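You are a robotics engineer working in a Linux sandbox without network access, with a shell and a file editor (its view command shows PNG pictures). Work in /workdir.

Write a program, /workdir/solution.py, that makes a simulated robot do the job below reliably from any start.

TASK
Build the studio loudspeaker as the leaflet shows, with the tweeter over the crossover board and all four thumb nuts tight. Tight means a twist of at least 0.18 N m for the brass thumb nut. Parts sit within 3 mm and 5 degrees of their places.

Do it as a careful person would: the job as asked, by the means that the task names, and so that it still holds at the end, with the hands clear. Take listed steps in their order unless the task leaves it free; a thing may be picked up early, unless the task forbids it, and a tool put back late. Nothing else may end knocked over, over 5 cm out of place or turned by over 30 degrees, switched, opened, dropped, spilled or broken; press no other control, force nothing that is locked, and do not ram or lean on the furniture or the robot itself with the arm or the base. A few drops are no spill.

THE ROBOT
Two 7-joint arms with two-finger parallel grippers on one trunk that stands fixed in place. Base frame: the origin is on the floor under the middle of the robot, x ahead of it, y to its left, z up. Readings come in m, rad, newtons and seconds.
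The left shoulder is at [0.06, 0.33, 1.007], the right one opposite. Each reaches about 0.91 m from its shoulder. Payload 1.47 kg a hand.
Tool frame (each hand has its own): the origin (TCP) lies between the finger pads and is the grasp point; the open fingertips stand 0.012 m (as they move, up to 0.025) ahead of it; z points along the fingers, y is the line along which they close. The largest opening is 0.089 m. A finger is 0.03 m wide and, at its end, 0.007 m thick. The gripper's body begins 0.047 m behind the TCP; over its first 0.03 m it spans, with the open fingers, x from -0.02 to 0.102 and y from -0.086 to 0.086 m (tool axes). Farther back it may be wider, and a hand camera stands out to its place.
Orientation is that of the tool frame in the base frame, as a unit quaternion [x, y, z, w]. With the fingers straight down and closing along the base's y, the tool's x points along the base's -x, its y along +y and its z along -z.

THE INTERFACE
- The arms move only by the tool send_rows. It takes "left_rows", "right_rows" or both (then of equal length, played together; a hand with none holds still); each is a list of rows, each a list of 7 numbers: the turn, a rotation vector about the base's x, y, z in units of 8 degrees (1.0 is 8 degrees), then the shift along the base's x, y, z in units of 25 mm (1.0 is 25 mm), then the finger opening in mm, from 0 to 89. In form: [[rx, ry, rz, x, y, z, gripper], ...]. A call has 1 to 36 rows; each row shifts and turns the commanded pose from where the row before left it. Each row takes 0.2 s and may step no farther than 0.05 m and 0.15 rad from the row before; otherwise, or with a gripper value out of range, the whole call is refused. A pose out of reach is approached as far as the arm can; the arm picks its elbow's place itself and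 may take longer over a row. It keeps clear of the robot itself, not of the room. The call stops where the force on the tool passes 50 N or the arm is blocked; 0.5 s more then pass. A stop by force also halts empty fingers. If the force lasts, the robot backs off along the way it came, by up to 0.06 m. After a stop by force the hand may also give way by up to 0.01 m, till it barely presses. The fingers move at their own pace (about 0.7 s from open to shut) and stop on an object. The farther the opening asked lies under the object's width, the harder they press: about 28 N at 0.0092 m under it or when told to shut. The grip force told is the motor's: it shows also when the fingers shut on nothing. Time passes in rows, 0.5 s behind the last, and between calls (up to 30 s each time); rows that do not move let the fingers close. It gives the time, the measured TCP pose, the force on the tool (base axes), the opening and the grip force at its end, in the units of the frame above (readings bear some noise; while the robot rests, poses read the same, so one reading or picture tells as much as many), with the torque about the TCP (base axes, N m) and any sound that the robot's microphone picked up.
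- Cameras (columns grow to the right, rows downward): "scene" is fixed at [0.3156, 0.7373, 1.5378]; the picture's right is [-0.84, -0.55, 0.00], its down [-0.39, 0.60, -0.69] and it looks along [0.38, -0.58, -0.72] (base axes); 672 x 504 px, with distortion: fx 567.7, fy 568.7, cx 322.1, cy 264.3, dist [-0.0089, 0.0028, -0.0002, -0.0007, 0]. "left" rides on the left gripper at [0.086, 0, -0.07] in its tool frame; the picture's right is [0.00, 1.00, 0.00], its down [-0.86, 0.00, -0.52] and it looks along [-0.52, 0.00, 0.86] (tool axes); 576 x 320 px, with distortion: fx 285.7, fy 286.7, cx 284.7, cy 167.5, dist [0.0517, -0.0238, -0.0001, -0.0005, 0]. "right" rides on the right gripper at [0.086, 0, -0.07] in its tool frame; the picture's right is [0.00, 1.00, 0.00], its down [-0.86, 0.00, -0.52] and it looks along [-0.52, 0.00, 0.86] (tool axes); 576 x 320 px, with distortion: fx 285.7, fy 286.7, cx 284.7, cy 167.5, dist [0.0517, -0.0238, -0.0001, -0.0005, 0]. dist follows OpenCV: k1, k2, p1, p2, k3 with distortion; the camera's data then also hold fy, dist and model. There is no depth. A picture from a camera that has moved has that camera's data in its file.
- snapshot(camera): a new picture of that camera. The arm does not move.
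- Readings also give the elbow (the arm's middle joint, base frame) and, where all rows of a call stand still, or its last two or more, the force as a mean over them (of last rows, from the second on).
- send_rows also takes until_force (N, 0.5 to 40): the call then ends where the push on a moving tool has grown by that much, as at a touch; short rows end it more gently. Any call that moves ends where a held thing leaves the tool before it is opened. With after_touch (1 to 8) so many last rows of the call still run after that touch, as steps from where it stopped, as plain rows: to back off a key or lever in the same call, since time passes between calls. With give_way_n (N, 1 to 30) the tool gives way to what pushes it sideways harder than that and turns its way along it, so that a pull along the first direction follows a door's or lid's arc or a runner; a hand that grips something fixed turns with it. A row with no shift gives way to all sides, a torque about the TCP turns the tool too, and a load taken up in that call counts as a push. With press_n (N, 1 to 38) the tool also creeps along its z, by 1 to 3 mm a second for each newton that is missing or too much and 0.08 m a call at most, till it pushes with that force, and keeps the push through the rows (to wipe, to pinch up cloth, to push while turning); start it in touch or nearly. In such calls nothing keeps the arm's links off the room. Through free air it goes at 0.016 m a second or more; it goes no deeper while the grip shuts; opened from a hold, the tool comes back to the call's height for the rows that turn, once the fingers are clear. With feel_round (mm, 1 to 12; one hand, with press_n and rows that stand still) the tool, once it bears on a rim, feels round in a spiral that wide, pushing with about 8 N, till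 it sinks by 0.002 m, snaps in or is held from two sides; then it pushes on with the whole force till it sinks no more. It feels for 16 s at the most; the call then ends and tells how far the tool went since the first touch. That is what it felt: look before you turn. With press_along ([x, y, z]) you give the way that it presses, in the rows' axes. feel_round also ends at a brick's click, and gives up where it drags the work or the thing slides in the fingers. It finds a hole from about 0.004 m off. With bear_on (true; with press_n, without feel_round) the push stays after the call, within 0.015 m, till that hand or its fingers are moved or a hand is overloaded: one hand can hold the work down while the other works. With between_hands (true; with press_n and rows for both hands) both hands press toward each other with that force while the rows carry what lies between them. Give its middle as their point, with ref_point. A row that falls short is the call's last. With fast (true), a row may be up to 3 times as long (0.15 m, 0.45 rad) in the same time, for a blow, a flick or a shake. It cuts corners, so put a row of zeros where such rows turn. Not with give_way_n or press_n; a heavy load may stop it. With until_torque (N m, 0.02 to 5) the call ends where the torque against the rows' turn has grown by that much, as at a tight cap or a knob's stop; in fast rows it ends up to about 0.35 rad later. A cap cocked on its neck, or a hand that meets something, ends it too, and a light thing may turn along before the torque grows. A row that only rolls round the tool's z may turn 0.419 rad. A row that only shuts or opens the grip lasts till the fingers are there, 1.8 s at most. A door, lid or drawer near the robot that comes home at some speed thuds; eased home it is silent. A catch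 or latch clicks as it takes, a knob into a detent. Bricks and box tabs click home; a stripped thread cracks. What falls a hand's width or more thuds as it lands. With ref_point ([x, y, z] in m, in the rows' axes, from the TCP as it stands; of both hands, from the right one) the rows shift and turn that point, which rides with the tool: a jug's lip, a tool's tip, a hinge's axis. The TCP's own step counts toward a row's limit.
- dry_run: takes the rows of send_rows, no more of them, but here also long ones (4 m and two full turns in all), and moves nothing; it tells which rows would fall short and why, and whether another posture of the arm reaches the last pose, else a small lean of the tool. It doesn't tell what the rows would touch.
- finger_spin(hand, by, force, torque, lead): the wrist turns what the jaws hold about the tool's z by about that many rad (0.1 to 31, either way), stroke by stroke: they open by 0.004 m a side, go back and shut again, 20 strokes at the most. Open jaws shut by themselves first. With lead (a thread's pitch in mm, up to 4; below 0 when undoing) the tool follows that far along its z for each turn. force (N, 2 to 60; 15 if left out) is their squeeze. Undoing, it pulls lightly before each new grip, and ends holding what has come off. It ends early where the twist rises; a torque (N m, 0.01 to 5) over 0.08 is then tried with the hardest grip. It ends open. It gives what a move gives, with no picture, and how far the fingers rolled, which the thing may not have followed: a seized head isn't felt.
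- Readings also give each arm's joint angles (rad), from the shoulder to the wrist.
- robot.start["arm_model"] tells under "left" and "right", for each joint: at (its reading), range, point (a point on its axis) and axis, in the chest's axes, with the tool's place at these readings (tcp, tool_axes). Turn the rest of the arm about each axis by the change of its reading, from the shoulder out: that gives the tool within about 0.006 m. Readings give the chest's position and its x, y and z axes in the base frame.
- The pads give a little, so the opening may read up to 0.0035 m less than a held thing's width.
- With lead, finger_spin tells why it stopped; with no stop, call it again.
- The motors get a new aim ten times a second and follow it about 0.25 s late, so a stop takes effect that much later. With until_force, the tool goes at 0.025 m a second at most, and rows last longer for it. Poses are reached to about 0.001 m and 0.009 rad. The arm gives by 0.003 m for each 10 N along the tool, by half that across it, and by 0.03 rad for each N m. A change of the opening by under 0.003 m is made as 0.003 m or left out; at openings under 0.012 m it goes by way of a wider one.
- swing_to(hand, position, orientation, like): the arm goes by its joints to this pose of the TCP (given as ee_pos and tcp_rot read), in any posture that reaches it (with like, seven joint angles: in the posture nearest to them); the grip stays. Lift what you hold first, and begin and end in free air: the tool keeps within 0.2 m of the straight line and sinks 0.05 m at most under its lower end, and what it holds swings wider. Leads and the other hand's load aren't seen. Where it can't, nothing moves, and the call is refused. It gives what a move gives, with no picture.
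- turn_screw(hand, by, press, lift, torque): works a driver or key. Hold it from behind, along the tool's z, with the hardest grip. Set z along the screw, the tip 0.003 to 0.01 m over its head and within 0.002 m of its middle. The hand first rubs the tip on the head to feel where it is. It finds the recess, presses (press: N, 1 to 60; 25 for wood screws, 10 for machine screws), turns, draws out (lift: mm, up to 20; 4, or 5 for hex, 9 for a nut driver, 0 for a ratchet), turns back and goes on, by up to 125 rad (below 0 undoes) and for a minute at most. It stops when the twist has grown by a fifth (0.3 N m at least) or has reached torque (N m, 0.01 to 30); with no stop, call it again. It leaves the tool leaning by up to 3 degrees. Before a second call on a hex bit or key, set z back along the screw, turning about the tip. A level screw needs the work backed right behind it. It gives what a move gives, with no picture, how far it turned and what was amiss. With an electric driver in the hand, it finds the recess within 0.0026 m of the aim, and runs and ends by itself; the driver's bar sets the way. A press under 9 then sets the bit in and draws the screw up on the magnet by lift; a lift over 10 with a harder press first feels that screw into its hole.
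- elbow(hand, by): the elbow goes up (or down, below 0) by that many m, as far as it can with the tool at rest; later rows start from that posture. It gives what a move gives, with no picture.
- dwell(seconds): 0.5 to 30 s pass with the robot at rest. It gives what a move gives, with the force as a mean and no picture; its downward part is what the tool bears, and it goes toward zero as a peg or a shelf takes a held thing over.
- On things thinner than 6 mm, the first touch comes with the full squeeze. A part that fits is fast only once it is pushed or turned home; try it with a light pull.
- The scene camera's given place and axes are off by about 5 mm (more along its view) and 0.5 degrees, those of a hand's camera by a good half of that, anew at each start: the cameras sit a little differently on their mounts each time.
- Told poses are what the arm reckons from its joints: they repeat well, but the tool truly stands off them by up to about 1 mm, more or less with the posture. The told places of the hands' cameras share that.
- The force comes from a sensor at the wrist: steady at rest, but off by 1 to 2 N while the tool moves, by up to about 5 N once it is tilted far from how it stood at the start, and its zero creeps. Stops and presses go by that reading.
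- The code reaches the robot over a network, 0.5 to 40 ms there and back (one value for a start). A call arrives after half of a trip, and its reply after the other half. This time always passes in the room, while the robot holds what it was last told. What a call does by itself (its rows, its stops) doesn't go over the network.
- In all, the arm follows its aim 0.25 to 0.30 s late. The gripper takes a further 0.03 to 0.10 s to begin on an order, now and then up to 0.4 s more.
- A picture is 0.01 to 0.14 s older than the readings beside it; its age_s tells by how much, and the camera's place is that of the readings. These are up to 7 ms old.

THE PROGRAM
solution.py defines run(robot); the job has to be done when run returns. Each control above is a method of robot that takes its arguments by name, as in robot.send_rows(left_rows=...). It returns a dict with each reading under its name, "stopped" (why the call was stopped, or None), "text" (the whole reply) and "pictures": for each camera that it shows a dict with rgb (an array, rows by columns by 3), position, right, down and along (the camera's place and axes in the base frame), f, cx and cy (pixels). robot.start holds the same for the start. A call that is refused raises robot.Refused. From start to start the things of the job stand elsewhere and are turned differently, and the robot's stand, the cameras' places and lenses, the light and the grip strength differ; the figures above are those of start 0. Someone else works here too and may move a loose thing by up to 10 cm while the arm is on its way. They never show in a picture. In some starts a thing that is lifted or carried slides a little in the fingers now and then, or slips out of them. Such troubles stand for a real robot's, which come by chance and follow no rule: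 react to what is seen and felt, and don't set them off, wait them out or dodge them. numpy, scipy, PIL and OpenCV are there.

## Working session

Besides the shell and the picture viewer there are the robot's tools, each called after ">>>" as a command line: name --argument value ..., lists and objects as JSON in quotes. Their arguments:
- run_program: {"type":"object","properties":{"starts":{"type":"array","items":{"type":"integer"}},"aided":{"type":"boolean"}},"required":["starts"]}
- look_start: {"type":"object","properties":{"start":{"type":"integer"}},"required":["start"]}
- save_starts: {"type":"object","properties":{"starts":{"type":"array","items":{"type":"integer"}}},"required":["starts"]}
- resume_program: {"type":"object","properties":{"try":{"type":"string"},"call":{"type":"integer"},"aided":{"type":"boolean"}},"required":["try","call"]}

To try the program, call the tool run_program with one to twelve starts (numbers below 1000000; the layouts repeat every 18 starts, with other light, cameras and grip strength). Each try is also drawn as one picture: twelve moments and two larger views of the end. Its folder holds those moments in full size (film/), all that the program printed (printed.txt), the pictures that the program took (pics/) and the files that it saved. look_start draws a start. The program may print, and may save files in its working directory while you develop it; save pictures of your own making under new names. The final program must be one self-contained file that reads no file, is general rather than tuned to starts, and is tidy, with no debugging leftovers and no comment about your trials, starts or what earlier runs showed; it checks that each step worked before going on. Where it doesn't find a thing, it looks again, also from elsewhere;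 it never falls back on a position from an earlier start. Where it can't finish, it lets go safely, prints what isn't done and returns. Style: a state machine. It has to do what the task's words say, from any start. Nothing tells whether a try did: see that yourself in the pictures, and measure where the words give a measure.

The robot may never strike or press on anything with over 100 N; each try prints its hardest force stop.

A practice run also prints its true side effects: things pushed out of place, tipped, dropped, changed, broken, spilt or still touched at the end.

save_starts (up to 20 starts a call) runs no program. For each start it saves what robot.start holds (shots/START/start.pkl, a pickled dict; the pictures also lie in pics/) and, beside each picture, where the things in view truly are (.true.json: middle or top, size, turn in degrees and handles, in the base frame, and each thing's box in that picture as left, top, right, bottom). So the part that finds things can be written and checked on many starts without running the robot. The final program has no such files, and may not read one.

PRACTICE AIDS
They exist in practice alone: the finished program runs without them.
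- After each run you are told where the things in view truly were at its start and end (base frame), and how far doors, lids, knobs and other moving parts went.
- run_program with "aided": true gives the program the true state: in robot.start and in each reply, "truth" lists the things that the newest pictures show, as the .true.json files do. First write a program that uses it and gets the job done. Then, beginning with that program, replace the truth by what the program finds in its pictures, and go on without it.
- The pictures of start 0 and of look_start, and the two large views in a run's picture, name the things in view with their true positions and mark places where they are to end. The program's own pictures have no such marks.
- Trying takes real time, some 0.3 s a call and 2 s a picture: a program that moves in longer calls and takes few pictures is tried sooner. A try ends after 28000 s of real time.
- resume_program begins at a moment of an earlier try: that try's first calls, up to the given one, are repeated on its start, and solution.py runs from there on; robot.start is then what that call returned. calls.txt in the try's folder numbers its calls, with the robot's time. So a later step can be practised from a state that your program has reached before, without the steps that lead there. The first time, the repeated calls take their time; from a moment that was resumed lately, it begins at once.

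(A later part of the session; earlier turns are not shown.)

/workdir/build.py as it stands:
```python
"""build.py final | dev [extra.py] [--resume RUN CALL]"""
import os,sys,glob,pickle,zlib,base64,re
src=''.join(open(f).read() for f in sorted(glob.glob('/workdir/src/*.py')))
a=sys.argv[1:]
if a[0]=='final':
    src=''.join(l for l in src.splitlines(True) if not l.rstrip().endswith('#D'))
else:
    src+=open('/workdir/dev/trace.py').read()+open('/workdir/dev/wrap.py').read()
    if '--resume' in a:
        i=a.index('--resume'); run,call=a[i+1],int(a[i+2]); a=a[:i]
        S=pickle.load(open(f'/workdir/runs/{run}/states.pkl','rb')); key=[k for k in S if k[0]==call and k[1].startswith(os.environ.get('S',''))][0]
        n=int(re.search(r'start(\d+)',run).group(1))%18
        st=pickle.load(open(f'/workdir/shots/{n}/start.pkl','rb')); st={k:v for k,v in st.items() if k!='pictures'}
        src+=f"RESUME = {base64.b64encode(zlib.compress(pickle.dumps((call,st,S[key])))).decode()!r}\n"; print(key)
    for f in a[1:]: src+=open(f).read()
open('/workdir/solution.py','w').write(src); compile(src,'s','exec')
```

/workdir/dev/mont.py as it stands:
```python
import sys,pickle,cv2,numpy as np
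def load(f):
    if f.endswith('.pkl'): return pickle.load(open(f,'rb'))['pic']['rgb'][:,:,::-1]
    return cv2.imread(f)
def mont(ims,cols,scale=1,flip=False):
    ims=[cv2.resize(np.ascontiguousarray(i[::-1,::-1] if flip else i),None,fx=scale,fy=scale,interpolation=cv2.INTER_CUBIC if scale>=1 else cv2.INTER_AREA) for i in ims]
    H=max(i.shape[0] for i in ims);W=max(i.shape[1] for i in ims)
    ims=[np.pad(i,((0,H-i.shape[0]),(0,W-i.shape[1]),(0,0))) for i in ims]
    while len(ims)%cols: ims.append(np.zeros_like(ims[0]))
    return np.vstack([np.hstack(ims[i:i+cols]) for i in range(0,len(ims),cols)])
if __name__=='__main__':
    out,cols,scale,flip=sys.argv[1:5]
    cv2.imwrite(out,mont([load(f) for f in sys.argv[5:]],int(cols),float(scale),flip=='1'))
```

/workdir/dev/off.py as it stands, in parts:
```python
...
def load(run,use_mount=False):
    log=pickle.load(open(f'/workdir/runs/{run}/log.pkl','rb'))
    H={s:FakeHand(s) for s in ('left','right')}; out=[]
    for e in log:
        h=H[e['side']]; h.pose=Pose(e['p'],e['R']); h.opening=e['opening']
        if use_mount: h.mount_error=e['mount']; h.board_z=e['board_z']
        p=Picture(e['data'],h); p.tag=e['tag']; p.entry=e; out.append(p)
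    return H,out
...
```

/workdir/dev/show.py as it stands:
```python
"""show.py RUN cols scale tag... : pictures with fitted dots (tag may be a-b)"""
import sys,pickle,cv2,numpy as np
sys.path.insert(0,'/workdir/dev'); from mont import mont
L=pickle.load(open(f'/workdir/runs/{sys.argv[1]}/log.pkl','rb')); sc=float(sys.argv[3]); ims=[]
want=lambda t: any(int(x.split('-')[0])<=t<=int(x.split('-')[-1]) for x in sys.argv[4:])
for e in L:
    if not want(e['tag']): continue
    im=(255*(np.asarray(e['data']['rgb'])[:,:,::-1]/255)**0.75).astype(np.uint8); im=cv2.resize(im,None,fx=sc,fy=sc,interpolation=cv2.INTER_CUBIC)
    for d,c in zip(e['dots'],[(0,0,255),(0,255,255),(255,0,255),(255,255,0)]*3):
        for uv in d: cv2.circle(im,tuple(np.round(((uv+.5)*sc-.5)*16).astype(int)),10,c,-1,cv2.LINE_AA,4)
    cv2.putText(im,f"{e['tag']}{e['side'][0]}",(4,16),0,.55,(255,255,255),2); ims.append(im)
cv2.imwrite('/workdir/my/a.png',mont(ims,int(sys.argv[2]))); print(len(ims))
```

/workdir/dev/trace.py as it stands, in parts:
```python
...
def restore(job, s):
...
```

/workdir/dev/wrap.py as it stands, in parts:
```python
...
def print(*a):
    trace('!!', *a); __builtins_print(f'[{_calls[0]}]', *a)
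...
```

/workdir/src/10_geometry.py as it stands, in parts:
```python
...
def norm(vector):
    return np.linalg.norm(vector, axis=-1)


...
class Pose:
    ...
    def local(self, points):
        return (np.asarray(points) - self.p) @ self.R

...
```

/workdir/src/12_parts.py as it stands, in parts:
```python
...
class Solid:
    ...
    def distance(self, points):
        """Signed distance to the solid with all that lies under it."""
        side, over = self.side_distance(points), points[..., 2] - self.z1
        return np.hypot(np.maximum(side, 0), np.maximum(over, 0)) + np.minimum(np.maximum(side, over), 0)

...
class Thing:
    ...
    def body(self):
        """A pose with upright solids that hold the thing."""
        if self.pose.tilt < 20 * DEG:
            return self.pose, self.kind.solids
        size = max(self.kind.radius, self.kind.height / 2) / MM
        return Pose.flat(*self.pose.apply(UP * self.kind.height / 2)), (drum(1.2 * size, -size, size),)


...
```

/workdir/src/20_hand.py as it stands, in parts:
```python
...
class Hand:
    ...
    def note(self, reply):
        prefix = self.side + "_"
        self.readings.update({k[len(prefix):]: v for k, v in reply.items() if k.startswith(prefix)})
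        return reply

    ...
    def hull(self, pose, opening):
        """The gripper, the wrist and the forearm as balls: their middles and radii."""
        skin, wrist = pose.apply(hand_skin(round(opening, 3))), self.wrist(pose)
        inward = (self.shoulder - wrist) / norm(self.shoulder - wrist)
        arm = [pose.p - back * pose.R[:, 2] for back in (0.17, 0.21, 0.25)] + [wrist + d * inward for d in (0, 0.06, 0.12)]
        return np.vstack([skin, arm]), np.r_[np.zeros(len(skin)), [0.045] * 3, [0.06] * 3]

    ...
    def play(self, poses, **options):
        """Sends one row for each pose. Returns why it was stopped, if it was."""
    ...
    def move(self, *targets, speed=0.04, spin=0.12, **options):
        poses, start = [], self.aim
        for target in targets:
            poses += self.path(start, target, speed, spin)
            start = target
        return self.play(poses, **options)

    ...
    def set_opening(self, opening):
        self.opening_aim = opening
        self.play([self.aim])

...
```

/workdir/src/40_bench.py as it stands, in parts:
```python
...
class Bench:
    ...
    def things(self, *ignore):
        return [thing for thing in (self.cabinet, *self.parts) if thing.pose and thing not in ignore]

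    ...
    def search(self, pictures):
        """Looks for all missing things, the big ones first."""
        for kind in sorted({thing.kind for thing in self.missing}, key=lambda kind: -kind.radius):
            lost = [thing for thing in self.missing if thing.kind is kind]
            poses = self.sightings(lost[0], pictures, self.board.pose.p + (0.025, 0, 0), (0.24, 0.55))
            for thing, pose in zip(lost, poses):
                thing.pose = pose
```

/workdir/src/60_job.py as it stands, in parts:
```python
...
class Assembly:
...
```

```bash
cd /workdir && grep -v "look again\|==" runs/020_start3/trace.txt | sed -n '/FIT thumb nut/,$p' | cut -c1-170 | head -70
```

```text
[277] FIT thumb nut (0.605,0.261,t0) left h0/0>h-14/0 ease 12.9 to (0.699,0.095,t0)
[286]   grip 0.0255 28.2 [-0.1  0.4  0.6] [ 0.3164 -0.1413 -0.747 ]
[288]   lifted 0.0255 [ 0.   0.2 -0.1] [-0.02, 0.0, 0.0]
[290]   load 0.85 40 [-0.13 -0.    0.01] [-0.    0.03  0.  ]
[290]   load 0.95 40 [-1.0521  0.025   0.9753] [-0.    0.62  0.  ]   ERR [ 1.4 -0.1 -0.2] t0
[290]   work 0.99 207 [ 0.73 -0.36 -1.35] 0.25   ERR [ 0.6  0.6 -0.7] t0
[290]   align [  0.52   0.65 -13.52] [-0.09  0.04  0.03]
[294]   load 0.8 40 [0.01 0.04 0.01] [ 0.  0. -0.]
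[294]   load 0.93 41 [-0.502   0.2097  0.7925] [ 0.    0.66 -0.  ]   ERR [ 1.1 -0.2 -0.1] t0
[294]   work 0.97 387 [-0.   -0.22  0.03] -0.01   ERR [ 0.6  0.4 -0.6] t0
[294]   align [-0.17 -0.43  0.43] [-0.09  0.04  0.02]
[295]   short by 1.074 [0.1 0.2 0.5] [0.5734 0.635 ]
[301]   work 0.97 194 [-0.26  0.11 -0.09] 0.06   ERR [ 0.3  0.5 -0.7] t0
[301]   nut 0.75 57 [0.1  0.21 5.64]   ERR [ 0.6 -0.3 -1.1] t0
[304]     ~ finger_spin None |  ; fingers rolled: 18.675 ; strokes: 7
[304]   spun 18.68 7 [-0.04, -0.03, -0.01] [-0.32  0.7  -2.9 ] 603
[308]   work 0.98 189 [-0.06  0.04  0.09] -0.02   ERR [ 0.3  0.5 -0.6] t0
[308]   nut 0.77 57 [0.08 0.23 2.63]   ERR [ 0.6 -0.2 -1. ] t0
[311]     ~ finger_spin None |  ; fingers rolled: 11.519 ; strokes: 5
[311]   spun 11.52 5 [-0.03, -0.03, 0.0] [ 0.01  0.67 -1.28] 652.6
[315]   work 0.99 191 [ 0.23 -0.38 -0.05] 0.02   ERR [ 0.5  0.1 -0.7] t0
[315]   nut 0.74 57 [0.11 0.24 0.93]   ERR [ 0.8 -0.6 -0.8] t0
[315] FIT thumb nut (0.576,-0.219,t0) right h15/0>h1/0 ease 12.8 to (0.702,-0.098,t0)
[324]   grip 0.0258 27.2 [0.2 0.  0.4] [ 0.6111  0.3521 -0.3464]
[326]   lifted 0.0258 [ 0.3 -0.2 -0.7] [0.02, 0.04, -0.01]
[328]   load 0.87 39 [-0.4887  0.1875 -0.0663] [-0.    0.01 -0.  ]
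[328]   load 0.95 39 [-0.25  0.13 -0.4 ] [-0.    0.52 -0.  ]   ERR [-0.6 -0.   0.6] t1
[328]   work 0.91 240 [-0.83  0.36  1.69] 0.03   ERR [-0.3  0.5  1. ] t0
[328]   align [ -0.88   0.49 -11.62] [ 0.24 -0.01 -0.23]
[335]   load 0.85 39 [-0.    0.06 -0.  ] [ 0.  0. -0.]
[335]   load 0.88 40 [-0.16  0.2   0.16] [ 0.01  0.24 -0.  ]   ERR [-0.7 -0.4  0.3] t1
[335]   work 0.98 399 [ 0.05 -0.2   0.12] -0.02   ERR [-0.3  0.3  1.1] t0
[335]   align [ 0.24 -0.37 -0.21] [ 0.24  0.11 -0.25]
[336]   short by -0.2909 [ 0.2 -0.1  0.3] [-0.4374  0.4703]
[342]   work 0.94 197 [-0.2  -0.22 -0.26] 0.04   ERR [-0.5  0.1  0.9] t0
[342]   nut 0.74 57 [-0.1   0.27  5.33]   ERR [-0.7 -0.5  0.2] t0
[345]     ~ finger_spin None |  ; fingers rolled: 18.675 ; strokes: 7
[345]   spun 18.68 7 [0.03, 0.04, -0.01] [ 0.34  0.81 -2.57] 764.6
[349]   work 0.96 200 [0.09 0.24 0.02] -0.01   ERR [-0.4  0.3  0.9] t0
[349]   nut 0.79 57 [-0.05  0.21  2.36]   ERR [-0.6 -0.4  0.2] t0
[356]     ~ finger_spin None |  ; fingers rolled: 9.809 ; strokes: 5
[356]   spun 9.809 5 [-0.01, 0.04, 0.0] [ 0.565   0.6802 -1.0298] 818.6
[360]   work 0.97 197 [ 0.08  0.07 -0.01] 0.01   ERR [-0.3  0.4  0.9] t0
[360]   nut 0.68 57 [-0.03  0.18  0.9 ]   ERR [-0.5 -0.3  0.8] t0
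[360] RELAY thumb nut (0.589,0.155,t0) left h75/8>h-15/8 ease 9.3 to (0.592,0.216,t0)
[370]   grip 0.0255 28.1 [0.  0.  0.7] [ 0.08  0.31 -0.05]
[372]   lifted 0.0255 [-0.1  0.  -0.3] [-0.01, -0.01, 0.0]
[374]   load 0.28 40 [1.17 0.12 0.14] [-0.   -0.01  0.  ]
[374]   load 0.97 40 [-0.15  0.17  2.58] [ 0.02  0.2  -0.  ]
[374]   SLID   ERR [ 0.3  0.3 -1.3] t1
[376]   set down 0.0029 [0.  0.  0.5]
[381] FIT thumb nut (0.594,0.215,t0) left h-15/0>h-29/0 ease 12.9 to (0.586,0.092,t0)
[389]   grip 0.0255 27.9 [0.1 0.7 1. ] [ 0.27  0.51 -0.42]
[391]   lifted 0.0255 [ 0.   0.  -0.5] [0.01, -0.02, -0.01]
[393]   load 0.92 39 [-0.963  -0.0019 -0.125 ] [ 0.    0.02 -0.  ]
[393]   load 1 40 [-0.9584  0.0058 -0.2726] [ 0.01  0.78 -0.  ]   ERR [ 0.1 -0.4 -0.8] t0
[393]   work 0.98 138 [ 0.7467 -0.4563 -0.9434] -0.1   ERR [ 0.4 -0.1 -0.1] t0
[393]   align [  1.59  -0.65 -13.23] [-0.15 -0.07 -0.2 ]
[402]   load 0.92 39 [-0.01 -0.03 -0.01] [-0.  0. -0.]
[402]   load 1 40 [-0.15 -0.08  0.07] [ 0.    0.65 -0.  ]   ERR [ 0.6  0.1 -0.4] t0
[402]   work 1 263 [-0.09  0.16 -0.29] 0.02   ERR [ 0.3  0.1 -0.4] t0
[402]   align [-0.04  0.05  0.08] [-0.15 -0.07 -0.18]
[403]   short by 6.825 [ 0.   0.1 -0.5] [0.14 0.15]
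[404]     ~ send_rows stopped in row 2 (left hand): it sank and bears again, or is held from two sides; the commanded pose is now the measured one | 
[404]   felt; short by -0.7755 [-0.1 -0.5  0.4] [-0.26  0.55]
[410]   work 1 111 [-0.04  0.02  0.13] 0.1   ERR [ 0.3  0.1 -0.2] t0
[410]   nut 0.76 55 [0.15 0.35 5.71]   ERR [ 0.6 -0.7 -0.5] t0
[417]     ~ finger_spin None |  ; fingers rolled: 19.024 ; strokes: 7
[417]   spun 19.02 7 [-0.02, -0.01, -0.01] [-0.11  1.01 -3.26] 972.5
[421]   work 1 112 [0.11 0.19 0.03] -0.1   ERR [ 0.4  0.3 -0.2] t0
```

```bash
cd /workdir && grep -h "~ finger_spin" runs/020_start17/trace.txt runs/020_start9/trace.txt runs/020_start10/trace.txt | cut -c1-150; python3 - <<'E'
import pickle
L=pickle.load(open('/workdir/runs/020_start17/log.pkl','rb'))
for e in L:
    if e['tag']>500 and e['truth']:
        print(e['tag'],[(round(t['centre'][0],3),round(t['centre'][1],2),round(t['centre'][2],4),t['yaw']) for t in sorted(e['truth'],key=lambda t:(round(t['centre'][0],1),t['centre'][1])) if 'nut' in t['name']])
print(L[-1]['truth'][0])
E
```

```text
[376]     ~ finger_spin None |  ; fingers rolled: 18.675 ; strokes: 7
[386]     ~ finger_spin None |  ; fingers rolled: 9.599 ; strokes: 5
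[420]     ~ finger_spin None |  ; fingers rolled: 18.5 ; strokes: 7
[431]     ~ finger_spin None |  ; fingers rolled: 18.5 ; strokes: 7
[439]     ~ finger_spin it turns too hard, or the strokes slip, at about 0.34 N m | 
[477]     ~ finger_spin None |  ; fingers rolled: 6.301 ; strokes: 3
[512]     ~ finger_spin None |  ; fingers rolled: 17.261 ; strokes: 7
[522]     ~ finger_spin it turns too hard, or the strokes slip, at about 0.23 N m | 
[531]     ~ finger_spin None |  ; fingers rolled: 17.453 ; strokes: 8
[541]     ~ finger_spin the twist at the wrist rose to the torque asked for | 
[551]     ~ finger_spin None |  ; fingers rolled: 19.024 ; strokes: 7
[560]     ~ finger_spin the twist at the wrist rose to the torque asked for | 
[574]     ~ finger_spin the twist at the wrist rose to the torque asked for | 
[581]     ~ finger_spin the twist at the wrist rose to the torque asked for | 
[590]     ~ finger_spin the twist at the wrist rose to the torque asked for | 
[597]     ~ finger_spin the twist at the wrist rose to the torque asked for | 
[605]     ~ finger_spin the twist at the wrist rose to the torque asked for | 
[618]     ~ finger_spin the twist at the wrist rose to the torque asked for | 
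[317]     ~ finger_spin None |  ; fingers rolled: 18.675 ; strokes: 7
[325]     ~ finger_spin None |  ; fingers rolled: 8.325 ; strokes: 4
[383]     ~ finger_spin None |  ; fingers rolled: 18.5 ; strokes: 7
[390]     ~ finger_spin None |  ; fingers rolled: 18.675 ; strokes: 7
[399]     ~ finger_spin it turns too hard, or the strokes slip, at about 0.34 N m | 
[440]     ~ finger_spin it turns too hard, or the strokes slip, at about 0.22 N m | 
[449]     ~ finger_spin it turns too hard, or the strokes slip, at about 0.40 N m | 
[457]     ~ finger_spin it turns too hard, or the strokes slip, at about 0.43 N m | 
[497]     ~ finger_spin it turns too hard, or the strokes slip, at about 0.17 N m | 
[506]     ~ finger_spin it turns too hard, or the strokes slip, at about 0.29 N m | 
[515]     ~ finger_spin it turns too hard, or the strokes slip, at about 0.31 N m | 
505 [(0.588, -0.07, 0.876, 91.0), (0.587, 0.12, 0.875, -130.0), (0.7, -0.07, 0.869, -148.0), (0.699, 0.12, 0.871, 154.0)]
516 [(0.588, -0.07, 0.873, -172.0), (0.587, 0.12, 0.875, -130.0), (0.701, -0.07, 0.869, -148.0), (0.699, 0.12, 0.871, 155.0)]
519 [(0.588, -0.07, 0.873, -172.0), (0.587, 0.12, 0.875, -130.0), (0.701, -0.07, 0.869, -148.0), (0.699, 0.12, 0.871, 155.0)]
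527 [(0.588, -0.07, 0.873, -172.0), (0.588, 0.12, 0.875, -130.0), (0.701, -0.07, 0.87, -147.0), (0.7, 0.12, 0.871, -67.0)]
535 [(0.588, -0.07, 0.87, -131.0), (0.587, 0.12, 0.875, -130.0), (0.7, -0.07, 0.87, -146.0), (0.7, 0.12, 0.871, -66.0)]
546 [(0.588, -0.07, 0.87, -131.0), (0.588, 0.12, 0.875, -130.0), (0.7, -0.07, 0.87, -146.0), (0.7, 0.12, 0.871, -66.0)]
555 [(0.588, -0.07, 0.87, -131.0), (0.588, 0.12, 0.872, -140.0), (0.7, -0.07, 0.87, -146.0), (0.7, 0.12, 0.871, -66.0)]
565 [(0.588, -0.07, 0.87, -119.0), (0.588, 0.12, 0.872, -140.0), (0.7, -0.07, 0.87, -139.0), (0.7, 0.12, 0.87, 127.0)]
578 [(0.588, -0.07, 0.87, 93.0), (0.588, 0.12, 0.872, -140.0), (0.7, -0.07, 0.87, -139.0), (0.7, 0.12, 0.87, 132.0)]
586 [(0.588, -0.07, 0.87, 93.0), (0.588, 0.12, 0.872, -140.0), (0.7, -0.07, 0.87, -139.0), (0.7, 0.12, 0.87, 133.0)]
594 [(0.588, -0.07, 0.87, 95.0), (0.588, 0.12, 0.871, 91.0), (0.7, -0.07, 0.87, -139.0), (0.7, 0.12, 0.87, 135.0)]
602 [(0.588, -0.07, 0.87, 97.0), (0.588, 0.12, 0.871, 93.0), (0.7, -0.07, 0.87, -139.0), (0.7, 0.12, 0.87, 77.0)]
609 [(0.588, -0.07, 0.87, 97.0), (0.588, 0.12, 0.871, 93.0), (0.7, -0.07, 0.87, -139.0), (0.7, 0.12, 0.87, 77.0)]
623 [(0.588, -0.07, 0.87, 97.0), (0.588, 0.12, 0.871, 93.0), (0.7, -0.07, 0.87, -139.0), (0.7, 0.12, 0.87, 77.0)]
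625 [(0.588, -0.07, 0.87, 97.0), (0.7, -0.07, 0.87, -139.0), (0.7, 0.12, 0.87, 77.0)]
628 [(0.588, -0.07, 0.87, 97.0), (0.7, -0.07, 0.87, -139.0), (0.7, 0.12, 0.87, 77.0)]
{'name': 'crossover board', 'centre': [0.644, -0.029, 0.781], 'size': [0.064, 0.086, 0.034], 'yaw': 90.0, 'tilt': 0, 'foot_top_z': [0.764, 0.798]}
```

```bash
cd /workdir && for r in runs/01[6-9]_start* runs/020_start*; do n=$(grep -c "slipped out\|SLID$\|SLID " $r/trace.txt); echo "--- $r"; grep -n "FIT \|RELAY \|slipped out\|  SLID\|  lifted\|sighting" $r/trace.txt | cut -d: -f2- | awk '/FIT |RELAY /{m=$0} /lifted/{l=$0} /slipped out/{print m; print "    " l; print "    " $0; s=1; next} /SLID/{print "   slid: " substr(m,1,40) " " $0} /sighting/{if(s==1){print "    " $0; s=0}}' | cut -c1-150; done 2>/dev/null | head -90
```

```text
--- runs/016_start0
   slid: [92] FIT crossover board (0.584,0.352,t0 [108]   SLID   ERR [-0.6 -0.7 -1.7] t0
   slid: [121] FIT baffle board (0.735,0.394,t0)  [140]   SLID   ERR [-0.3 -0.6 -0.8] t0
--- runs/016_start1
   slid: [159] FIT crossover board (0.564,0.321,t [171]   SLID   ERR [ 1.3 -0.2  0. ] t0
   slid: [159] FIT crossover board (0.564,0.321,t [179]   SLID   ERR [ 1.1 -0.2 -0.6] t3
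   slid: [216] FIT woofer (0.579,0.560,t0) left h [228]   SLID   ERR [-0.4  0.  -2.2] t1
   slid: [326] FIT thumb nut (0.624,0.390,t0) lef [339]   SLID   ERR [-0.4  0.7 -2.4] t0
--- runs/016_start3
   slid: [197] FIT woofer (0.565,0.439,t0) left h [212]   SLID   ERR [ 0.9 -1.  -0.3] t0
   slid: [246] FIT bass port tube (0.522,0.142,t0 [260]   SLID   ERR [ 0.2 -0.4  0.3] t1
--- runs/016_start4
   slid: [140] FIT baffle board (0.735,0.294,t0)  [163]   SLID   ERR [-0.1 -1.1  0.1] t0
   slid: [171] FIT woofer (0.517,0.428,t0) left h [183]   SLID   ERR [-0.1 -1.6 -1.8] t0
   slid: [196] FIT tweeter (0.619,-0.350,t0) righ [210]   SLID   ERR [-0.3 -0.3  0.3] t0
   slid: [246] FIT face plate (0.735,-0.256,t0) r [262]   SLID   ERR [-0.6  0.1  0.9] t0
   slid: [284] FIT thumb nut (0.487,0.073,t0) lef [300]   SLID   ERR [-0.4 -1.9 -2.4] t0
   slid: [284] FIT thumb nut (0.487,0.073,t0) lef [305]   SLID   ERR [ 0.2 -2.  -2. ] t1
--- runs/016_start5
   slid: [262] FIT face plate (0.735,-0.255,t0) r [287]   SLID   ERR [1.4 0.8 1.7] t0
--- runs/016_start9
--- runs/017_start3
--- runs/018_start0
--- runs/019_start0
--- runs/020_start10
   slid: [146] FIT damping block (0.614,-0.363,t0 [158]   SLID   ERR [-0.7  0.1  0.1] t0
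   slid: [224] FIT woofer (0.591,0.332,t0) left h [245]   SLID   ERR [ 0.7  0.1 -0.8] t0
   slid: [459] FIT thumb nut (0.502,0.055,t0) rig [474]   SLID   ERR [ 0.4 -0.7  1.2] t0
--- runs/020_start17
   slid: [91] FIT damping block (0.516,0.129,t0)  [112]   SLID   ERR [ 1.2  0.2 -2.9] t0
   slid: [91] FIT damping block (0.516,0.129,t0)  [120]   SLID   ERR [ 0.9 -0.2 -3.3] t0
   slid: [91] FIT damping block (0.516,0.129,t0)  [126]   SLID   ERR [ 1.2 -0.5 -3. ] t0
   slid: [140] FIT crossover board (0.578,0.248,t [159]   SLID   ERR [ 0.5 -0.  -1.2] t0
   slid: [347] FIT thumb nut (0.515,-0.170,t0) le [363]   SLID   ERR [ 0.4 -0.2 -1.2] t0
   slid: [347] FIT thumb nut (0.515,-0.170,t0) le [366]   SLID   ERR [ 0.8 -0.5 -1.4] t1
--- runs/020_start2
   slid: [32] FIT damping block (0.587,-0.243,t0) [49]   SLID   ERR [-2.4  0.5 -0.4] t1
   slid: [304] FIT thumb nut (0.518,-0.344,t0) ri [320]   SLID   ERR [-0.9  0.4  0.6] t0
--- runs/020_start3
   slid: [132] FIT baffle board (0.736,0.295,t0)  [155]   SLID   ERR [ 0.6  0.1 -0.2] t0
   slid: [360] RELAY thumb nut (0.589,0.155,t0) l [374]   SLID   ERR [ 0.3  0.3 -1.3] t1
--- runs/020_start4
   slid: [97] FIT crossover board (0.563,0.219,t0 [114]   SLID   ERR [-0.4 -0.8 -0.6] t0
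   slid: [155] FIT woofer (0.517,0.428,t0) left h [167]   SLID   ERR [-0.3 -0.9 -0.6] t0
   slid: [290] FIT thumb nut (0.487,0.172,t0) lef [305]   SLID   ERR [ 0.3 -0.1 -0.3] t0
   slid: [338] FIT thumb nut (0.487,0.074,t0) rig [356]   SLID   ERR [ 0.2 -0.1  1.4] t0
--- runs/020_start5
   slid: [113] FIT crossover board (0.534,0.279,t [132]   SLID   ERR [-1.2 -0.1 -0.3] t0
   slid: [145] FIT baffle board (0.734,0.295,t0)  [177]   SLID   ERR [1.4 1.7 0.6] t3
   slid: [189] FIT woofer (0.523,0.434,t0) left h [201]   SLID   ERR [-1.4  0.7 -1.2] t0
   slid: [296] FIT thumb nut (0.488,-0.098,t0) le [316]   SLID   ERR [-0.8  0.7 -0.5] t0
   slid: [296] FIT thumb nut (0.488,-0.098,t0) le [319]   SLID   ERR [-1.9  0.6 -1.1] t1
--- runs/020_start6
   slid: [159] FIT baffle board (0.735,0.296,t0)  [179]   SLID   ERR [0.1 0.9 0.2] t0
   slid: [159] FIT baffle board (0.735,0.296,t0)  [186]   SLID   ERR [0.  1.7 0.5] t0
   slid: [194] FIT woofer (0.545,0.449,t0) left h [206]   SLID   ERR [ 0.1  1.5 -1.3] t0
   slid: [244] FIT bass port tube (0.521,0.136,t0 [257]   SLID   ERR [ 0.3  1.6 -0.7] t0
   slid: [272] FIT face plate (0.736,-0.255,t0) r [296]   SLID   ERR [1.3 0.7 3.2] t0
   slid: [307] FIT thumb nut (0.490,-0.034,t0) le [324]   SLID   ERR [-0.5  0.7 -0.4] t1
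   slid: [307] FIT thumb nut (0.490,-0.034,t0) le [327]   SLID   ERR [-0.7  1.1 -0.8] t1
--- runs/020_start7
--- runs/020_start8
   slid: [133] FIT baffle board (0.735,0.343,t0)  [155]   SLID   ERR [-0.4 -1.6 -1.1] t0
   slid: [191] FIT woofer (0.566,0.408,t0) left h [211]   SLID   ERR [-0.4 -1.4 -1.5] t0
   slid: [264] FIT bass port tube (0.598,0.188,t0 [285]   SLID   ERR [-1.1 -1.  -1.4] t0
   slid: [323] FIT thumb nut (0.615,-0.196,t0) ri [345]   SLID   ERR [-0.1  0.   0.2] t1
--- runs/020_start9
   slid: [157] FIT baffle board (0.735,0.246,t0)  [178]   SLID   ERR [ 0.4  1.8 -1.3] t0
   slid: [186] FIT woofer (0.571,0.401,t0) left h [198]   SLID   ERR [-0.3  0.2 -1.9] t1
   slid: [186] FIT woofer (0.571,0.401,t0) left h [201]   SLID   ERR [-0.3  1.3 -1.8] t0
```

```bash
cd /workdir && for r in runs/01[6-9]_start* runs/020_start*; do grep -q "slipped\|left the tool\|leaves" $r/trace.txt || continue; echo "--- $r"; grep -B3 -A2 "!! .*\(slip\|left the\|held thing\|gone\)" $r/trace.txt | grep -v "==" | cut -c1-170; done 2>/dev/null | head -60; grep -h "!!" runs/020_start{8,9,10}/trace.txt runs/016_start{0,1}/trace.txt | cut -c1-200
```

```text
--- runs/016_start0
[163]     ~ send_rows stopped in row 7 (left hand): the held thing left the tool; the commanded pose is now the measured one | 
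[163]   missed stopped in row 7 (left hand): the held thing left the tool; the commanded pose is now the measured one [0. 0. 0.] [0. 0. 0.]
[163] !! fit: the left arm did not get where it was sent (stopped in row 7 (left hand): the held thing left the tool; the commanded pose is now the measured one)
--- runs/016_start1
[104]   load 0.93 41 [-0.6427 -0.1105  0.1625] [-0.01  1.07  0.  ]   ERR [ 0.7  1.1 -0.5] t1
[105]     ~ send_rows stopped in row 9 (left hand): the held thing left the tool; the commanded pose is now the measured one | 
[105]   missed stopped in row 9 (left hand): the held thing left the tool; the commanded pose is now the measured one [0. 0. 0.] [0. 0. 0.]
[105] !! set_down: the left arm did not get where it was sent (stopped in row 9 (left hand): the held thing left the tool; the commanded pose is now the measured one)
--- runs/020_start10
[78]   grip 0.0261 27.9 [-0.2  0.   0.3] [ 0.19  0.19 -0.61]
[79]     ~ send_rows stopped in row 5 (right hand): the held thing left the tool; the commanded pose is now the measured one | 
[79]   missed stopped in row 5 (right hand): the held thing left the tool; the commanded pose is now the measured one [0. 0. 0.] [0. 0. 0.]
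[79] !! take: the right arm did not get where it was sent (stopped in row 5 (right hand): the held thing left the tool; the commanded pose is now the measured one)
--- runs/020_start8
[49]     ~ send_rows stopped in row 11 (left hand): the held thing left the tool; the commanded pose is now the measured one | 
[49]   missed stopped in row 11 (left hand): the held thing left the tool; the commanded pose is now the measured one [0. 0. 0.] [0. 0. 0.]
[49] !! set_down: the left arm did not get where it was sent (stopped in row 11 (left hand): the held thing left the tool; the commanded pose is now the measured one)
--
[176]   grip 0.0216 28.2 [-0.1  2.2  0.7] [ 0.26  0.44 -0.56]
[177]     ~ send_rows stopped in row 5 (left hand): the held thing left the tool; the commanded pose is now the measured one | 
[177]   missed stopped in row 5 (left hand): the held thing left the tool; the commanded pose is now the measured one [0. 0. 0.] [0. 0. 0.]
[177] !! take: the left arm did not get where it was sent (stopped in row 5 (left hand): the held thing left the tool; the commanded pose is now the measured one)
--
[380]   grip 0.026 27.6 [ 0.2 -0.8  0.1] [ 0.14 -0.27 -0.56]
[382]     ~ send_rows stopped in row 7 (left hand): the held thing left the tool; the commanded pose is now the measured one | 
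[382]   missed stopped in row 7 (left hand): the held thing left the tool; the commanded pose is now the measured one [0. 0. 0.] [0. 0. 0.]
[382] !! take: the left arm did not get where it was sent (stopped in row 7 (left hand): the held thing left the tool; the commanded pose is now the measured one)
--- runs/020_start9
[80]   grip 0.026 22.2 [-0.4  0.3 -0.1] [ 0.25  0.   -0.3 ]
[82]     ~ send_rows stopped in row 7 (right hand): the held thing left the tool; the commanded pose is now the measured one | 
[82]   missed stopped in row 7 (right hand): the held thing left the tool; the commanded pose is now the measured one [0. 0. 0.] [0. 0. 0.]
[82] !! take: the right arm did not get where it was sent (stopped in row 7 (right hand): the held thing left the tool; the commanded pose is now the measured one)
[49] !! set_down: the left arm did not get where it was sent (stopped in row 11 (left hand): the held thing left the tool; the commanded pose is now the measured one)
[177] !! take: the left arm did not get where it was sent (stopped in row 5 (left hand): the held thing left the tool; the commanded pose is now the measured one)
[382] !! take: the left arm did not get where it was sent (stopped in row 7 (left hand): the held thing left the tool; the commanded pose is now the measured one)
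[404] !! take: the left arm did not get where it was sent (it fell short)
[409] !! not done: the thumb nut is not in its place
[409] !! not done: the thumb nut is not in its place
[409] !! not done: the thumb nut is not in its place
[409] !! not done: the thumb nuts are not all tight
[82] !! take: the right arm did not get where it was sent (stopped in row 7 (right hand): the held thing left the tool; the commanded pose is now the measured one)
[354] !! run_down: a nut is not on its stud
[79] !! take: the right arm did not get where it was sent (stopped in row 5 (right hand): the held thing left the tool; the commanded pose is now the measured one)
[546] !! run_down: a nut is not on its stud
[163] !! fit: the left arm did not get where it was sent (stopped in row 7 (left hand): the held thing left the tool; the commanded pose is now the measured one)
[237] !! not done: the woofer is not in its place
[237] !! not done: the tweeter is not in its place
[237] !! not done: the bass port tube is not in its place
[237] !! not done: the face plate is not in its place
[237] !! not done: the thumb nut is not in its place
[237] !! not done: the thumb nut is not in its place
[237] !! not done: the thumb nut is not in its place
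[237] !! not done: the thumb nut is not in its place
[237] !! not done: the thumb nuts are not all tight
[105] !! set_down: the left arm did not get where it was sent (stopped in row 9 (left hand): the held thing left the tool; the commanded pose is now the measured one)
[361] !! run_down: the left arm did not get where it was sent (it fell short)
[365] !! take: the left arm did not get where it was sent (it fell short)
[369] !! not done: the thumb nut is not in its place
[369] !! not done: the thumb nut is not in its place
[369] !! not done: the thumb nut is not in its place
[369] !! not done: the thumb nuts are not all tight
[370] !! finish: the left arm did not get where it was sent (it fell short)
```

```bash
cd /workdir && sed -n '1,200p' runs/020_start7/trace.txt | grep -v "sighting" | cut -c1-190 | head -40; grep -B8 -A3 "met something" runs/020_start4/trace.txt | cut -c1-190
```

```text
[0] == SURVEY
[23] calibrated 0.9284 [0.7343 0.3458 0.7664] [ 3.07  0.1   0.35 -3.65  1.46 -3.68]
[32] calibrated 0.9631 [ 0.7349 -0.2045  0.7687] [ 1.91  4.19 -1.54  1.42  3.65  1.1 ]
[32] board [0.6564 0.0707 0.7515] 0.0004075
[32] == SEARCH
[37] == CHOOSE
[37] RELAY thumb nut (0.579,0.034,t0) right h75/0>h-0/0 ease 12.4 to (0.577,-0.304,t0)
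[37] == TAKE
[39]   look again 0.88 57 [ 0.3561 -0.9331 -0.0096] 0   ERR [-0.4  0.1 -0.5] t0
[42]   look again 0.84 110 [ 0.12 -0.24  0.79] 0   ERR [-0.3 -0.1  0.3] t0
[44] !! take: the fingers met something on their way to the thumb nut
[44] == RECOVER
[48]   look again 0.84 57 [-0.3326  0.4948  0.0017] 0   ERR [-0.6  0.4  0.3] t0
[48] == CHOOSE
[48] RELAY thumb nut (0.579,0.033,t0) right h75/0>h-0/0 ease 12.3 to (0.577,-0.304,t0)
[48] == TAKE
[50]   look again 0.84 57 [0.02 0.   0.01] 0   ERR [-0.6  0.4  0.3] t0
[53]   look again 0.88 114 [ 0.3537 -0.1087  0.2263] 0   ERR [-0.2  0.3  0.5] t0
[55] !! take: the fingers met something on their way to the thumb nut
[55] == RECOVER
[59]   look again 0.89 57 [-0.11  0.15 -0.02] 0   ERR [-0.3  0.4  0.5] t0
[59] == CHOOSE
[59] RELAY thumb nut (0.580,0.033,t0) right h75/0>h-0/0 ease 12.3 to (0.577,-0.304,t0)
[59] == TAKE
[61]   look again 0.88 57 [-0.09  0.03 -0.02] 0   ERR [-0.4  0.4  0.5] t0
[64]   look again 0.8 114 [ 0.4262 -0.2085  0.4669] 0   ERR [-0.   0.2  1. ] t0
[68] !! take: the fingers met something on their way to the thumb nut
[68] == RECOVER
[72]   look again 0.89 57 [-0.4014  0.3413 -0.0133] 0   ERR [-0.4  0.6  0.9] t0
[72] == CHOOSE
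[72] RELAY thumb nut (0.580,0.034,t0) right h75/0>h-0/0 ease 12.3 to (0.577,-0.304,t0)
[72] == TAKE
[74]   look again 0.84 57 [-0.28 -0.06 -0.03] 0   ERR [-0.7  0.5  0.9] t0
[77]   look again 0.76 114 [ 0.5989 -0.0953 -0.4185] 0   ERR [-0.1  0.4  0.5] t0
[81] !! take: the fingers met something on their way to the thumb nut
[81] == RECOVER
[85]   look again 0.89 57 [-0.3421 -0.1881 -0.0673] 0   ERR [-0.4  0.2  0.4] t0
[85] == CHOOSE
[85] == FINISH
[85] !! not done: the damping block is not in its place
[178] == CHECK
[181]   work 0.84 602 [0.13 0.08 0.3 ] 0.11   ERR [ 0.1 -0.4  0.3] t0
[181]   check 0.81 272 [ 0.3179 -0.4545 -0.658 ] [-0.16 -0.24 -0.  ]   ERR [ 0.1 -0.7 -0.4] t0   ERR [ 0.1 -0.7 -0.4] t0
[181] == CHOOSE
[181] FIT tweeter (0.619,-0.350,t0) right h-0/0>h30/0 ease 12.9 to (0.659,-0.050,t0)
[181] == TAKE
[184]   look again 1 78 [0.11 0.64 0.14] 0   ERR [-0.1  0.1  1.5] t0
[187]   look again 0.59 158 [0.03 0.02 0.16] 0   ERR [ 36.9 -33.9   1.6] t0
[189] !! take: the fingers met something on their way to the tweeter
[189] == RECOVER
[193]   look again 0.13 76 [-3.95  4.45  0.02] 0   ERR [ 33.  -29.4   1.7] t0
[193]   sighting tweeter [ 0.5822 -0.3145  0.7528] 0 0.98 0.64
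```

```bash
cd /workdir && cat > my/t16.py <<'E'
# joint angles at checkpoints
import pickle,sys,numpy as np
np.set_printoptions(precision=2,suppress=True,linewidth=170)
S=pickle.load(open(f'/workdir/runs/{sys.argv[1]}/states.pkl','rb')); a,b=map(int,sys.argv[2:4])
for k,s in S.items():
    if a<=k[0]<=b:
        print(k,*[f"{h['side'][1][0]} {np.array(h['readings'][1]['joint angles'])} {np.round(h['readings'][1]['ee_pos'],3).tolist()} F{h['readings'][1]['ft_force']}" for h in s['hands'] if s['move'] and h is s['hands'][s['move']['hand']]])
E
python3 my/t16.py 020_start6 85 135; python3 my/t16.py 020_start17 250 300;  python3 my/t16.py 020_start8 380 410; python3 my/t16.py 020_start7 0 60; grep -B3 -A2 "missed None" runs/020_start{6,17,8}/trace.txt | cut -c1-170; python3 -c "
import pickle;s=pickle.load(open('/workdir/shots/0/start.pkl','rb'));print(s['arm_model']['left']['range'],s['arm_model']['right']['range'])"
```

```text
(85, 'FIT') r [ 0.48  0.32 -0.56  1.79  0.18  1.09 -1.31] [0.604, -0.339, 0.934] F[0.1, 0.0, -0.8]
(105, 'CHECK') r [ 0.79  0.95 -0.51  0.84  0.41  1.43  0.41] [0.639, 0.042, 0.916] F[-0.1, -0.3, -0.3]
(108, 'CHOOSE') r [ 1.45  0.45 -0.91  1.95  0.05  0.46  0.63] [0.594, -0.002, 0.935] F[-0.2, -0.4, 0.4]
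(108, 'TAKE') l [ 0.86 -0.81 -0.77  2.27 -0.53  1.52  0.3 ] [0.38, 0.41, 1.039] F[0.9, -0.3, -0.1]
(120, 'FIT') l [ 2.01 -0.43 -1.74  2.02 -0.45  0.96 -0.22] [0.568, 0.243, 0.939] F[0.4, 0.2, -1.7]
(121, 'RECOVER') l [ 3.05 -1.22 -1.62  1.05 -1.17  1.58 -0.53] [0.634, -0.03, 0.94] F[0.6, -0.1, -1.6]
(121, 'SET_DOWN') l [ 3.05 -1.22 -1.62  1.05 -1.17  1.58 -0.53] [0.634, -0.03, 0.94] F[0.6, -0.1, -1.6]
(130, 'CHOOSE') l [ 2.03 -1.14 -1.43  1.97 -1.15  1.39  0.2 ] [0.569, 0.241, 0.92] F[0.7, 0.3, 0.5]
(130, 'TAKE') l [ 2.03 -1.14 -1.43  1.97 -1.15  1.39  0.2 ] [0.569, 0.241, 0.92] F[0.7, 0.3, 0.5]
(266, 'CHECK') r [ 0.56  0.82 -0.18  1.    0.14  1.33 -0.14] [0.666, -0.032, 0.916] F[0.3, 0.0, -0.5]
(269, 'CHOOSE') r [ 1.11  0.4  -0.52  1.86 -0.27  0.51  0.89] [0.598, 0.023, 0.932] F[0.3, -0.8, 0.7]
(269, 'TAKE') l [ 0.83 -0.79 -0.76  2.27 -0.51  1.51  0.27] [0.38, 0.41, 1.04] F[-0.4, -0.5, -0.6]
(280, 'FIT') l [ 2.12 -0.5  -1.98  1.71 -0.48  1.26  0.25] [0.602, 0.371, 0.966] F[-0.3, -0.1, -0.7]
(281, 'RECOVER') l [ 3.06 -1.14 -1.63  1.07 -1.17  1.73  0.52] [0.609, -0.009, 0.965] F[-0.2, -0.2, -0.5]
(281, 'SET_DOWN') l [ 3.06 -1.14 -1.63  1.07 -1.17  1.73  0.52] [0.609, -0.009, 0.965] F[-0.2, -0.2, -0.5]
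(290, 'CHOOSE') l [ 2.   -1.2  -1.46  1.73 -1.18  1.61  0.62] [0.602, 0.37, 0.916] F[-0.3, -0.6, -0.4]
(290, 'TAKE') l [ 2.   -1.2  -1.46  1.73 -1.18  1.61  0.62] [0.602, 0.37, 0.916] F[-0.3, -0.6, -0.4]
(382, 'RECOVER') l [0.39 0.11 0.01 2.11 0.   0.93 0.92] [0.502, 0.142, 0.9] F[0.0, -0.9, 0.6]
(385, 'CHOOSE')
(385, 'SEARCH')
(396, 'CHOOSE')
(396, 'TAKE') l [ 0.02 -0.53 -0.21  2.31 -0.1   1.35 -0.14] [0.38, 0.409, 1.04] F[0.2, -0.6, 0.1]
(404, 'RECOVER') l [ 0.46  0.58  0.23  1.73 -0.54  1.3  -0.55] [0.504, 0.104, 0.815] F[-10.3, -5.8, 4.0]
(409, 'CHOOSE')
(409, 'FINISH')
(0, 'SURVEY')
(32, 'SEARCH')
(37, 'CHOOSE')
(37, 'TAKE') r [ 0.58  0.72 -0.2   1.09 -0.14  0.86  0.53] [0.763, -0.028, 1.011] F[0.2, -0.2, -0.1]
(44, 'RECOVER') r [ 0.53  0.75  0.1   1.47 -0.1   0.92 -0.64] [0.58, 0.034, 0.792] F[-1.4, -1.0, 1.6]
(48, 'CHOOSE')
(48, 'TAKE') r [ 0.52  0.62  0.13  1.33 -0.08  1.2  -0.66] [0.58, 0.034, 0.917] F[0.3, -0.2, 0.0]
(55, 'RECOVER') r [ 0.52  0.75  0.12  1.48 -0.11  0.91 -0.64] [0.58, 0.034, 0.792] F[0.4, -0.1, 0.1]
(59, 'CHOOSE')
(59, 'TAKE') r [ 0.51  0.62  0.14  1.33 -0.09  1.2  -0.65] [0.58, 0.033, 0.917] F[0.4, -0.1, 0.0]
runs/020_start6/trace.txt-[118]   grip 0.0336 28.1 [-0.2 -0.1  0.8] [ 0.3389  0.4827 -0.7262]
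runs/020_start6/trace.txt-[120]   lifted 0.0336 [ 0.4  0.2 -1.7] [-0.03, 0.06, -0.01]
runs/020_start6/trace.txt-[120] == FIT
runs/020_start6/trace.txt:[121]   missed None [-4.59 20.45  0.13] [-0.13  0.07  3.3 ]
runs/020_start6/trace.txt-[121] !! fit: the left arm did not get where it was sent (it fell short)
runs/020_start6/trace.txt-[121] == RECOVER
--
runs/020_start17/trace.txt-[113]   short by 10.8 [-0.7 -0.7 -0.5] [ 0.29 -1.58]
runs/020_start17/trace.txt-[114]     ~ send_rows None | 
runs/020_start17/trace.txt-[114]   felt; short by 6.897 [ 0.5 -3.8  6.2] [-1.41 -2.08]
runs/020_start17/trace.txt:[115]   missed None [-1.61  2.22 -5.3 ] [-0.3684  0.1124  0.6398]
runs/020_start17/trace.txt-[117]   load 0.98 52 [-0.18 -0.33  0.01] [ 0.   -0.02 -0.15]
runs/020_start17/trace.txt-[117]   load 0.98 52 [-0.22 -0.28  0.09] [ 0.04  0.   -0.22]   ERR [ 1.1  0.1 -2.9] t0
--
runs/020_start17/trace.txt-[278]   grip 0.034 21.2 [-0.3 -0.3 -0.2] [-0.01  0.35 -0.32]
runs/020_start17/trace.txt-[280]   lifted 0.034 [-0.3 -0.1 -0.7] [0.01, -0.05, -0.01]
runs/020_start17/trace.txt-[280] == FIT
runs/020_start17/trace.txt:[281]   missed None [-1.07 24.18 -0.76] [ 0.29 -0.46  1.7 ]
runs/020_start17/trace.txt-[281] !! fit: the left arm did not get where it was sent (it fell short)
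runs/020_start17/trace.txt-[281] == RECOVER
--
runs/020_start8/trace.txt-[396] == TAKE
runs/020_start8/trace.txt-[399]   look again 0.76 34 [-0.9275 -0.4483 -0.02  ] 7.15   ERR [ 0.7 -0.9  0. ] t90
runs/020_start8/trace.txt-[402]   look again 0.78 91 [-1.11  0.18 -0.47] 2.23   ERR [ 0.  -0.7 -0.5] t90
runs/020_start8/trace.txt:[403]   missed None [-2.54 -3.25 -0.17] [ 0.15 -0.5  -0.73]
runs/020_start8/trace.txt:[404]   missed None [-2.54 -3.55  0.23] [-0.22 -0.2  -0.64]
runs/020_start8/trace.txt-[404] !! take: the left arm did not get where it was sent (it fell short)
runs/020_start8/trace.txt-[404] == RECOVER
runs/020_start8/trace.txt:[406]   missed None [ 4.8   6.8  -0.39] [0.17 0.83 1.25]
runs/020_start8/trace.txt-[409]   look again 0.82 50 [ 0.6662 -0.2301 -0.1131] -0.42   ERR [ 0.2 -0.9 -0.6] t90
runs/020_start8/trace.txt-[409] == CHOOSE
[[-3.05433, 3.05433], [-2.02458, 2.05949], [-3.05433, 3.05433], [-0.05236, 3.15905], [-3.05433, 3.05433], [-1.65806, 3.10669], [-3.05433, 3.05433]] [[-3.05433, 3.05433], [-2.02458, 2.05949], [-3.05433, 3.05433], [-0.05236, 3.15905], [-3.05433, 3.05433], [-1.65806, 3.10669], [-3.05433, 3.05433]]
```

```bash
cd /workdir && cat > my/t17.py <<'E'
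exec(open('/workdir/dev/off.py').read())
# t17.py RUN CALL STATE : nearest things to the hand at a checkpoint
class R0:
    Refused=Exception
    def __init__(s,n): s.start=pickle.load(open(f'/workdir/shots/{n%18}/start.pkl','rb'))
def jobat(run,call,state=''):
    import re
    S=pickle.load(open(f'/workdir/runs/{run}/states.pkl','rb')); key=[k for k in S if k[0]==call and k[1].startswith(state)][0]
    job=Assembly(R0(int(re.search(r'start(\d+)',run).group(1)))); restore(job,S[key]); return job
if __name__=='__main__':
    job=jobat(sys.argv[1],int(sys.argv[2]),sys.argv[3]); b=job.bench; h=job.move.hand
    print(h.pose.p,h.opening,h.opening_aim,job.move.thing.pose.p)
    pts,rad=h.hull(h.pose,h.opening)
    for t in b.things():
        pose,sol=t.body(); d=np.min([s.distance(pose.local(pts))-rad for s in sol],0); i=d.argmin()
        if d[i]<.03: print(t.kind.name,t.pose.p,round(d[i]*1e3,1),h.pose.local(pts[i])*1e3,pts[i])
    L=pickle.load(open(f'/workdir/runs/{sys.argv[1]}/log.pkl','rb'))
    e=[e for e in L if e['tag']<=int(sys.argv[2])][-1]
    for t in e['truth']: print(t['name'],t['centre'],t['yaw'],t['tilt'])
E
python3 my/t17.py 020_start7 44 REC; python3 my/t17.py 020_start8 404 REC; python3 dev/show.py 020_start7 2 1 39 42; python3 - <<'E'
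import cv2,numpy as np
E
ls runs/020_start7/film
```

```text
[0.5803 0.0335 0.7924] 0.0416 0.041 [0.5797 0.0329 0.7523]
cabinet [0.7167 0.0711 0.7515] 4.3 [ 10.      62.     -40.3251] [0.6424 0.0269 0.8333]
thumb nut [0.5797 0.0329 0.7523] 8.0 [ -3.3333 -21.      23.6749] [0.5594 0.0358 0.7685]
crossover board [0.563, 0.27, 0.769] -90.0 0
damping block [0.527, -0.097, 0.767] -116.0 0
baffle board [0.735, 0.345, 0.774] -90.0 0
woofer [0.565, 0.41, 0.784] -90.0 0
tweeter [0.612, -0.201, 0.769] 147.0 0
bass port tube [0.828, 0.185, 0.78] -175.0 0
loudspeaker face plate [0.735, -0.205, 0.772] -90.0 0
brass thumb nut [0.58, 0.033, 0.761] -46.0 0
brass thumb nut [0.482, -0.237, 0.761] -70.0 0
brass thumb nut [0.485, -0.188, 0.761] 123.0 0
brass thumb nut [0.508, 0.039, 0.761] 95.0 0
loudspeaker kit board [0.655, 0.07, 0.754] -90.0 0
loudspeaker cabinet [0.717, 0.07, 0.814] -90.0 0
loudspeaker leaflet [0.978, 0.172, 0.873] -93.0 0
[0.5037 0.1043 0.8146] 0.0403 0.041 [0.5042 0.1303 0.7635]
cabinet [0.6456 0.0236 0.7519] 10.7 [ 10.     -61.     -40.1112] [0.5667 0.0795 0.8436]
baffle board [0.6456 0.0236 0.8379] 8.8 [ 10.     -61.     -47.1112] [0.567  0.0759 0.8496]
woofer [0.6457 0.0616 0.8099] 27.4 [ 10.     -61.     -54.1112] [0.5673 0.0722 0.8555]
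face plate [0.6456 0.0236 0.8529] 8.2 [ 10.     -61.     -61.1112] [0.5675 0.0685 0.8615]
thumb nut [0.5042 0.1303 0.7635] 14.6 [ 10.     -20.      23.8888] [0.5234 0.1099 0.7891]
crossover board [0.645, -0.028, 0.781] 90.0 0
damping block [0.644, 0.067, 0.779] 90.0 0
baffle board [0.645, 0.024, 0.844] -90.0 0
woofer [0.645, 0.062, 0.842] -136.0 0
tweeter [0.669, -0.031, 0.847] -58.0 0
bass port tube [0.612, -0.032, 0.836] 173.0 0
loudspeaker face plate [0.646, 0.024, 0.857] -90.0 0
brass thumb nut [0.505, 0.122, 0.764] 3.0 90
brass thumb nut [0.701, -0.072, 0.87] 99.0 0
brass thumb nut [0.844, 0.045, 0.752] 86.0 90
brass thumb nut [0.526, 0.015, 0.761] 162.0 0
loudspeaker cabinet [0.645, 0.024, 0.814] -90.0 0
loudspeaker kit board [0.655, 0.07, 0.754] -90.0 0
2
00_0s.png
01_14s.png
02_28s.png
03_34s.png
04_49s.png
05_85s.png
06_103s.png
07_120s.png
08_137s.png
09_146s.png
10_165s.png
11_176s.png
```

```bash
cd /workdir && cat > my/e_hand.py <<'E'
def EXPERIMENT(job):
    r=job.robot; h=job.hands[0]; sc=r.start['pictures']['scene']
    c,al,dn,rt=(np.array(sc[k]) for k in ('position','along','down','right'))
    al/=norm(al); dn-=al*(al@dn); dn/=norm(dn); rt=np.cross(dn,al)
    out=[]
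    for name,x,ops in (('back',al,(.089,.06,.041,.02)),('side',rt,(.041,))):
        R=np.column_stack([x,np.cross(dn,x),dn]); p=c+.42*al+.06*dn
        try: h.note(r.swing_to(hand='left',position=p.tolist(),orientation=Rotation.from_matrix(R).as_quat().tolist()))
        except r.Refused as e: print(name,e); continue
        h.aim=h.pose
        for o in ops:
            h.set_opening(o); h.play([h.aim]*3)
            rep=h.note(r.snapshot(camera='scene')); out.append((name,h.pose.p,h.pose.R,h.opening,rep['pictures']['scene']))
    pickle.dump(out,open('hand.pkl','wb'))
E
python3 build.py dev my/e_hand.py
```

```text
(no output)
```

>>> run_program --starts '[0]' --aided true

```text
start 0: the program ran to its end; ended at 15 s after 17 calls; force stops 0; side effects: none; picture: runs/022_start0/film.png
truly, at the start (base frame, m): crossover board middle [0.584, 0.353, 0.769], turned 79.0 degrees; damping block middle [0.535, -0.014, 0.767], turned 3.0 degrees; baffle board middle [0.735, 0.395, 0.774], turned -90.0 degrees; woofer middle [0.565, 0.46, 0.784], turned -90.0 degrees; tweeter middle [0.522, -0.198, 0.769], turned 51.0 degrees; bass port tube middle [0.501, 0.1, 0.78], turned -31.0 degrees; loudspeaker face plate middle [0.735, -0.155, 0.772], turned -90.0 degrees; brass thumb nut middle [0.639, -0.154, 0.761], turned 0.0 degrees; brass thumb nut middle [0.598, -0.135, 0.761], turned -88.0 degrees; brass thumb nut middle [0.481, 0.194, 0.761], turned 178.0 degrees; brass thumb nut middle [0.546, -0.105, 0.761], turned 139.0 degrees; loudspeaker kit board middle [0.655, 0.12, 0.754], turned -90.0 degrees; loudspeaker cabinet middle [0.717, 0.12, 0.814], turned -90.0 degrees
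truly, at the end (base frame, m): crossover board middle [0.584, 0.353, 0.769], turned 79.0 degrees; damping block middle [0.535, -0.014, 0.767], turned 3.0 degrees; baffle board middle [0.735, 0.395, 0.774], turned -90.0 degrees; woofer middle [0.565, 0.46, 0.784], turned -90.0 degrees; tweeter middle [0.522, -0.198, 0.769], turned 51.0 degrees; bass port tube middle [0.501, 0.1, 0.78], turned -31.0 degrees; loudspeaker face plate middle [0.735, -0.155, 0.772], turned -90.0 degrees; brass thumb nut middle [0.639, -0.154, 0.761], turned 0.0 degrees; brass thumb nut middle [0.598, -0.135, 0.761], turned -88.0 degrees; brass thumb nut middle [0.481, 0.194, 0.761], turned 178.0 degrees; brass thumb nut middle [0.546, -0.105, 0.761], turned 139.0 degrees
calls 17 pics 0 cpu 0
```

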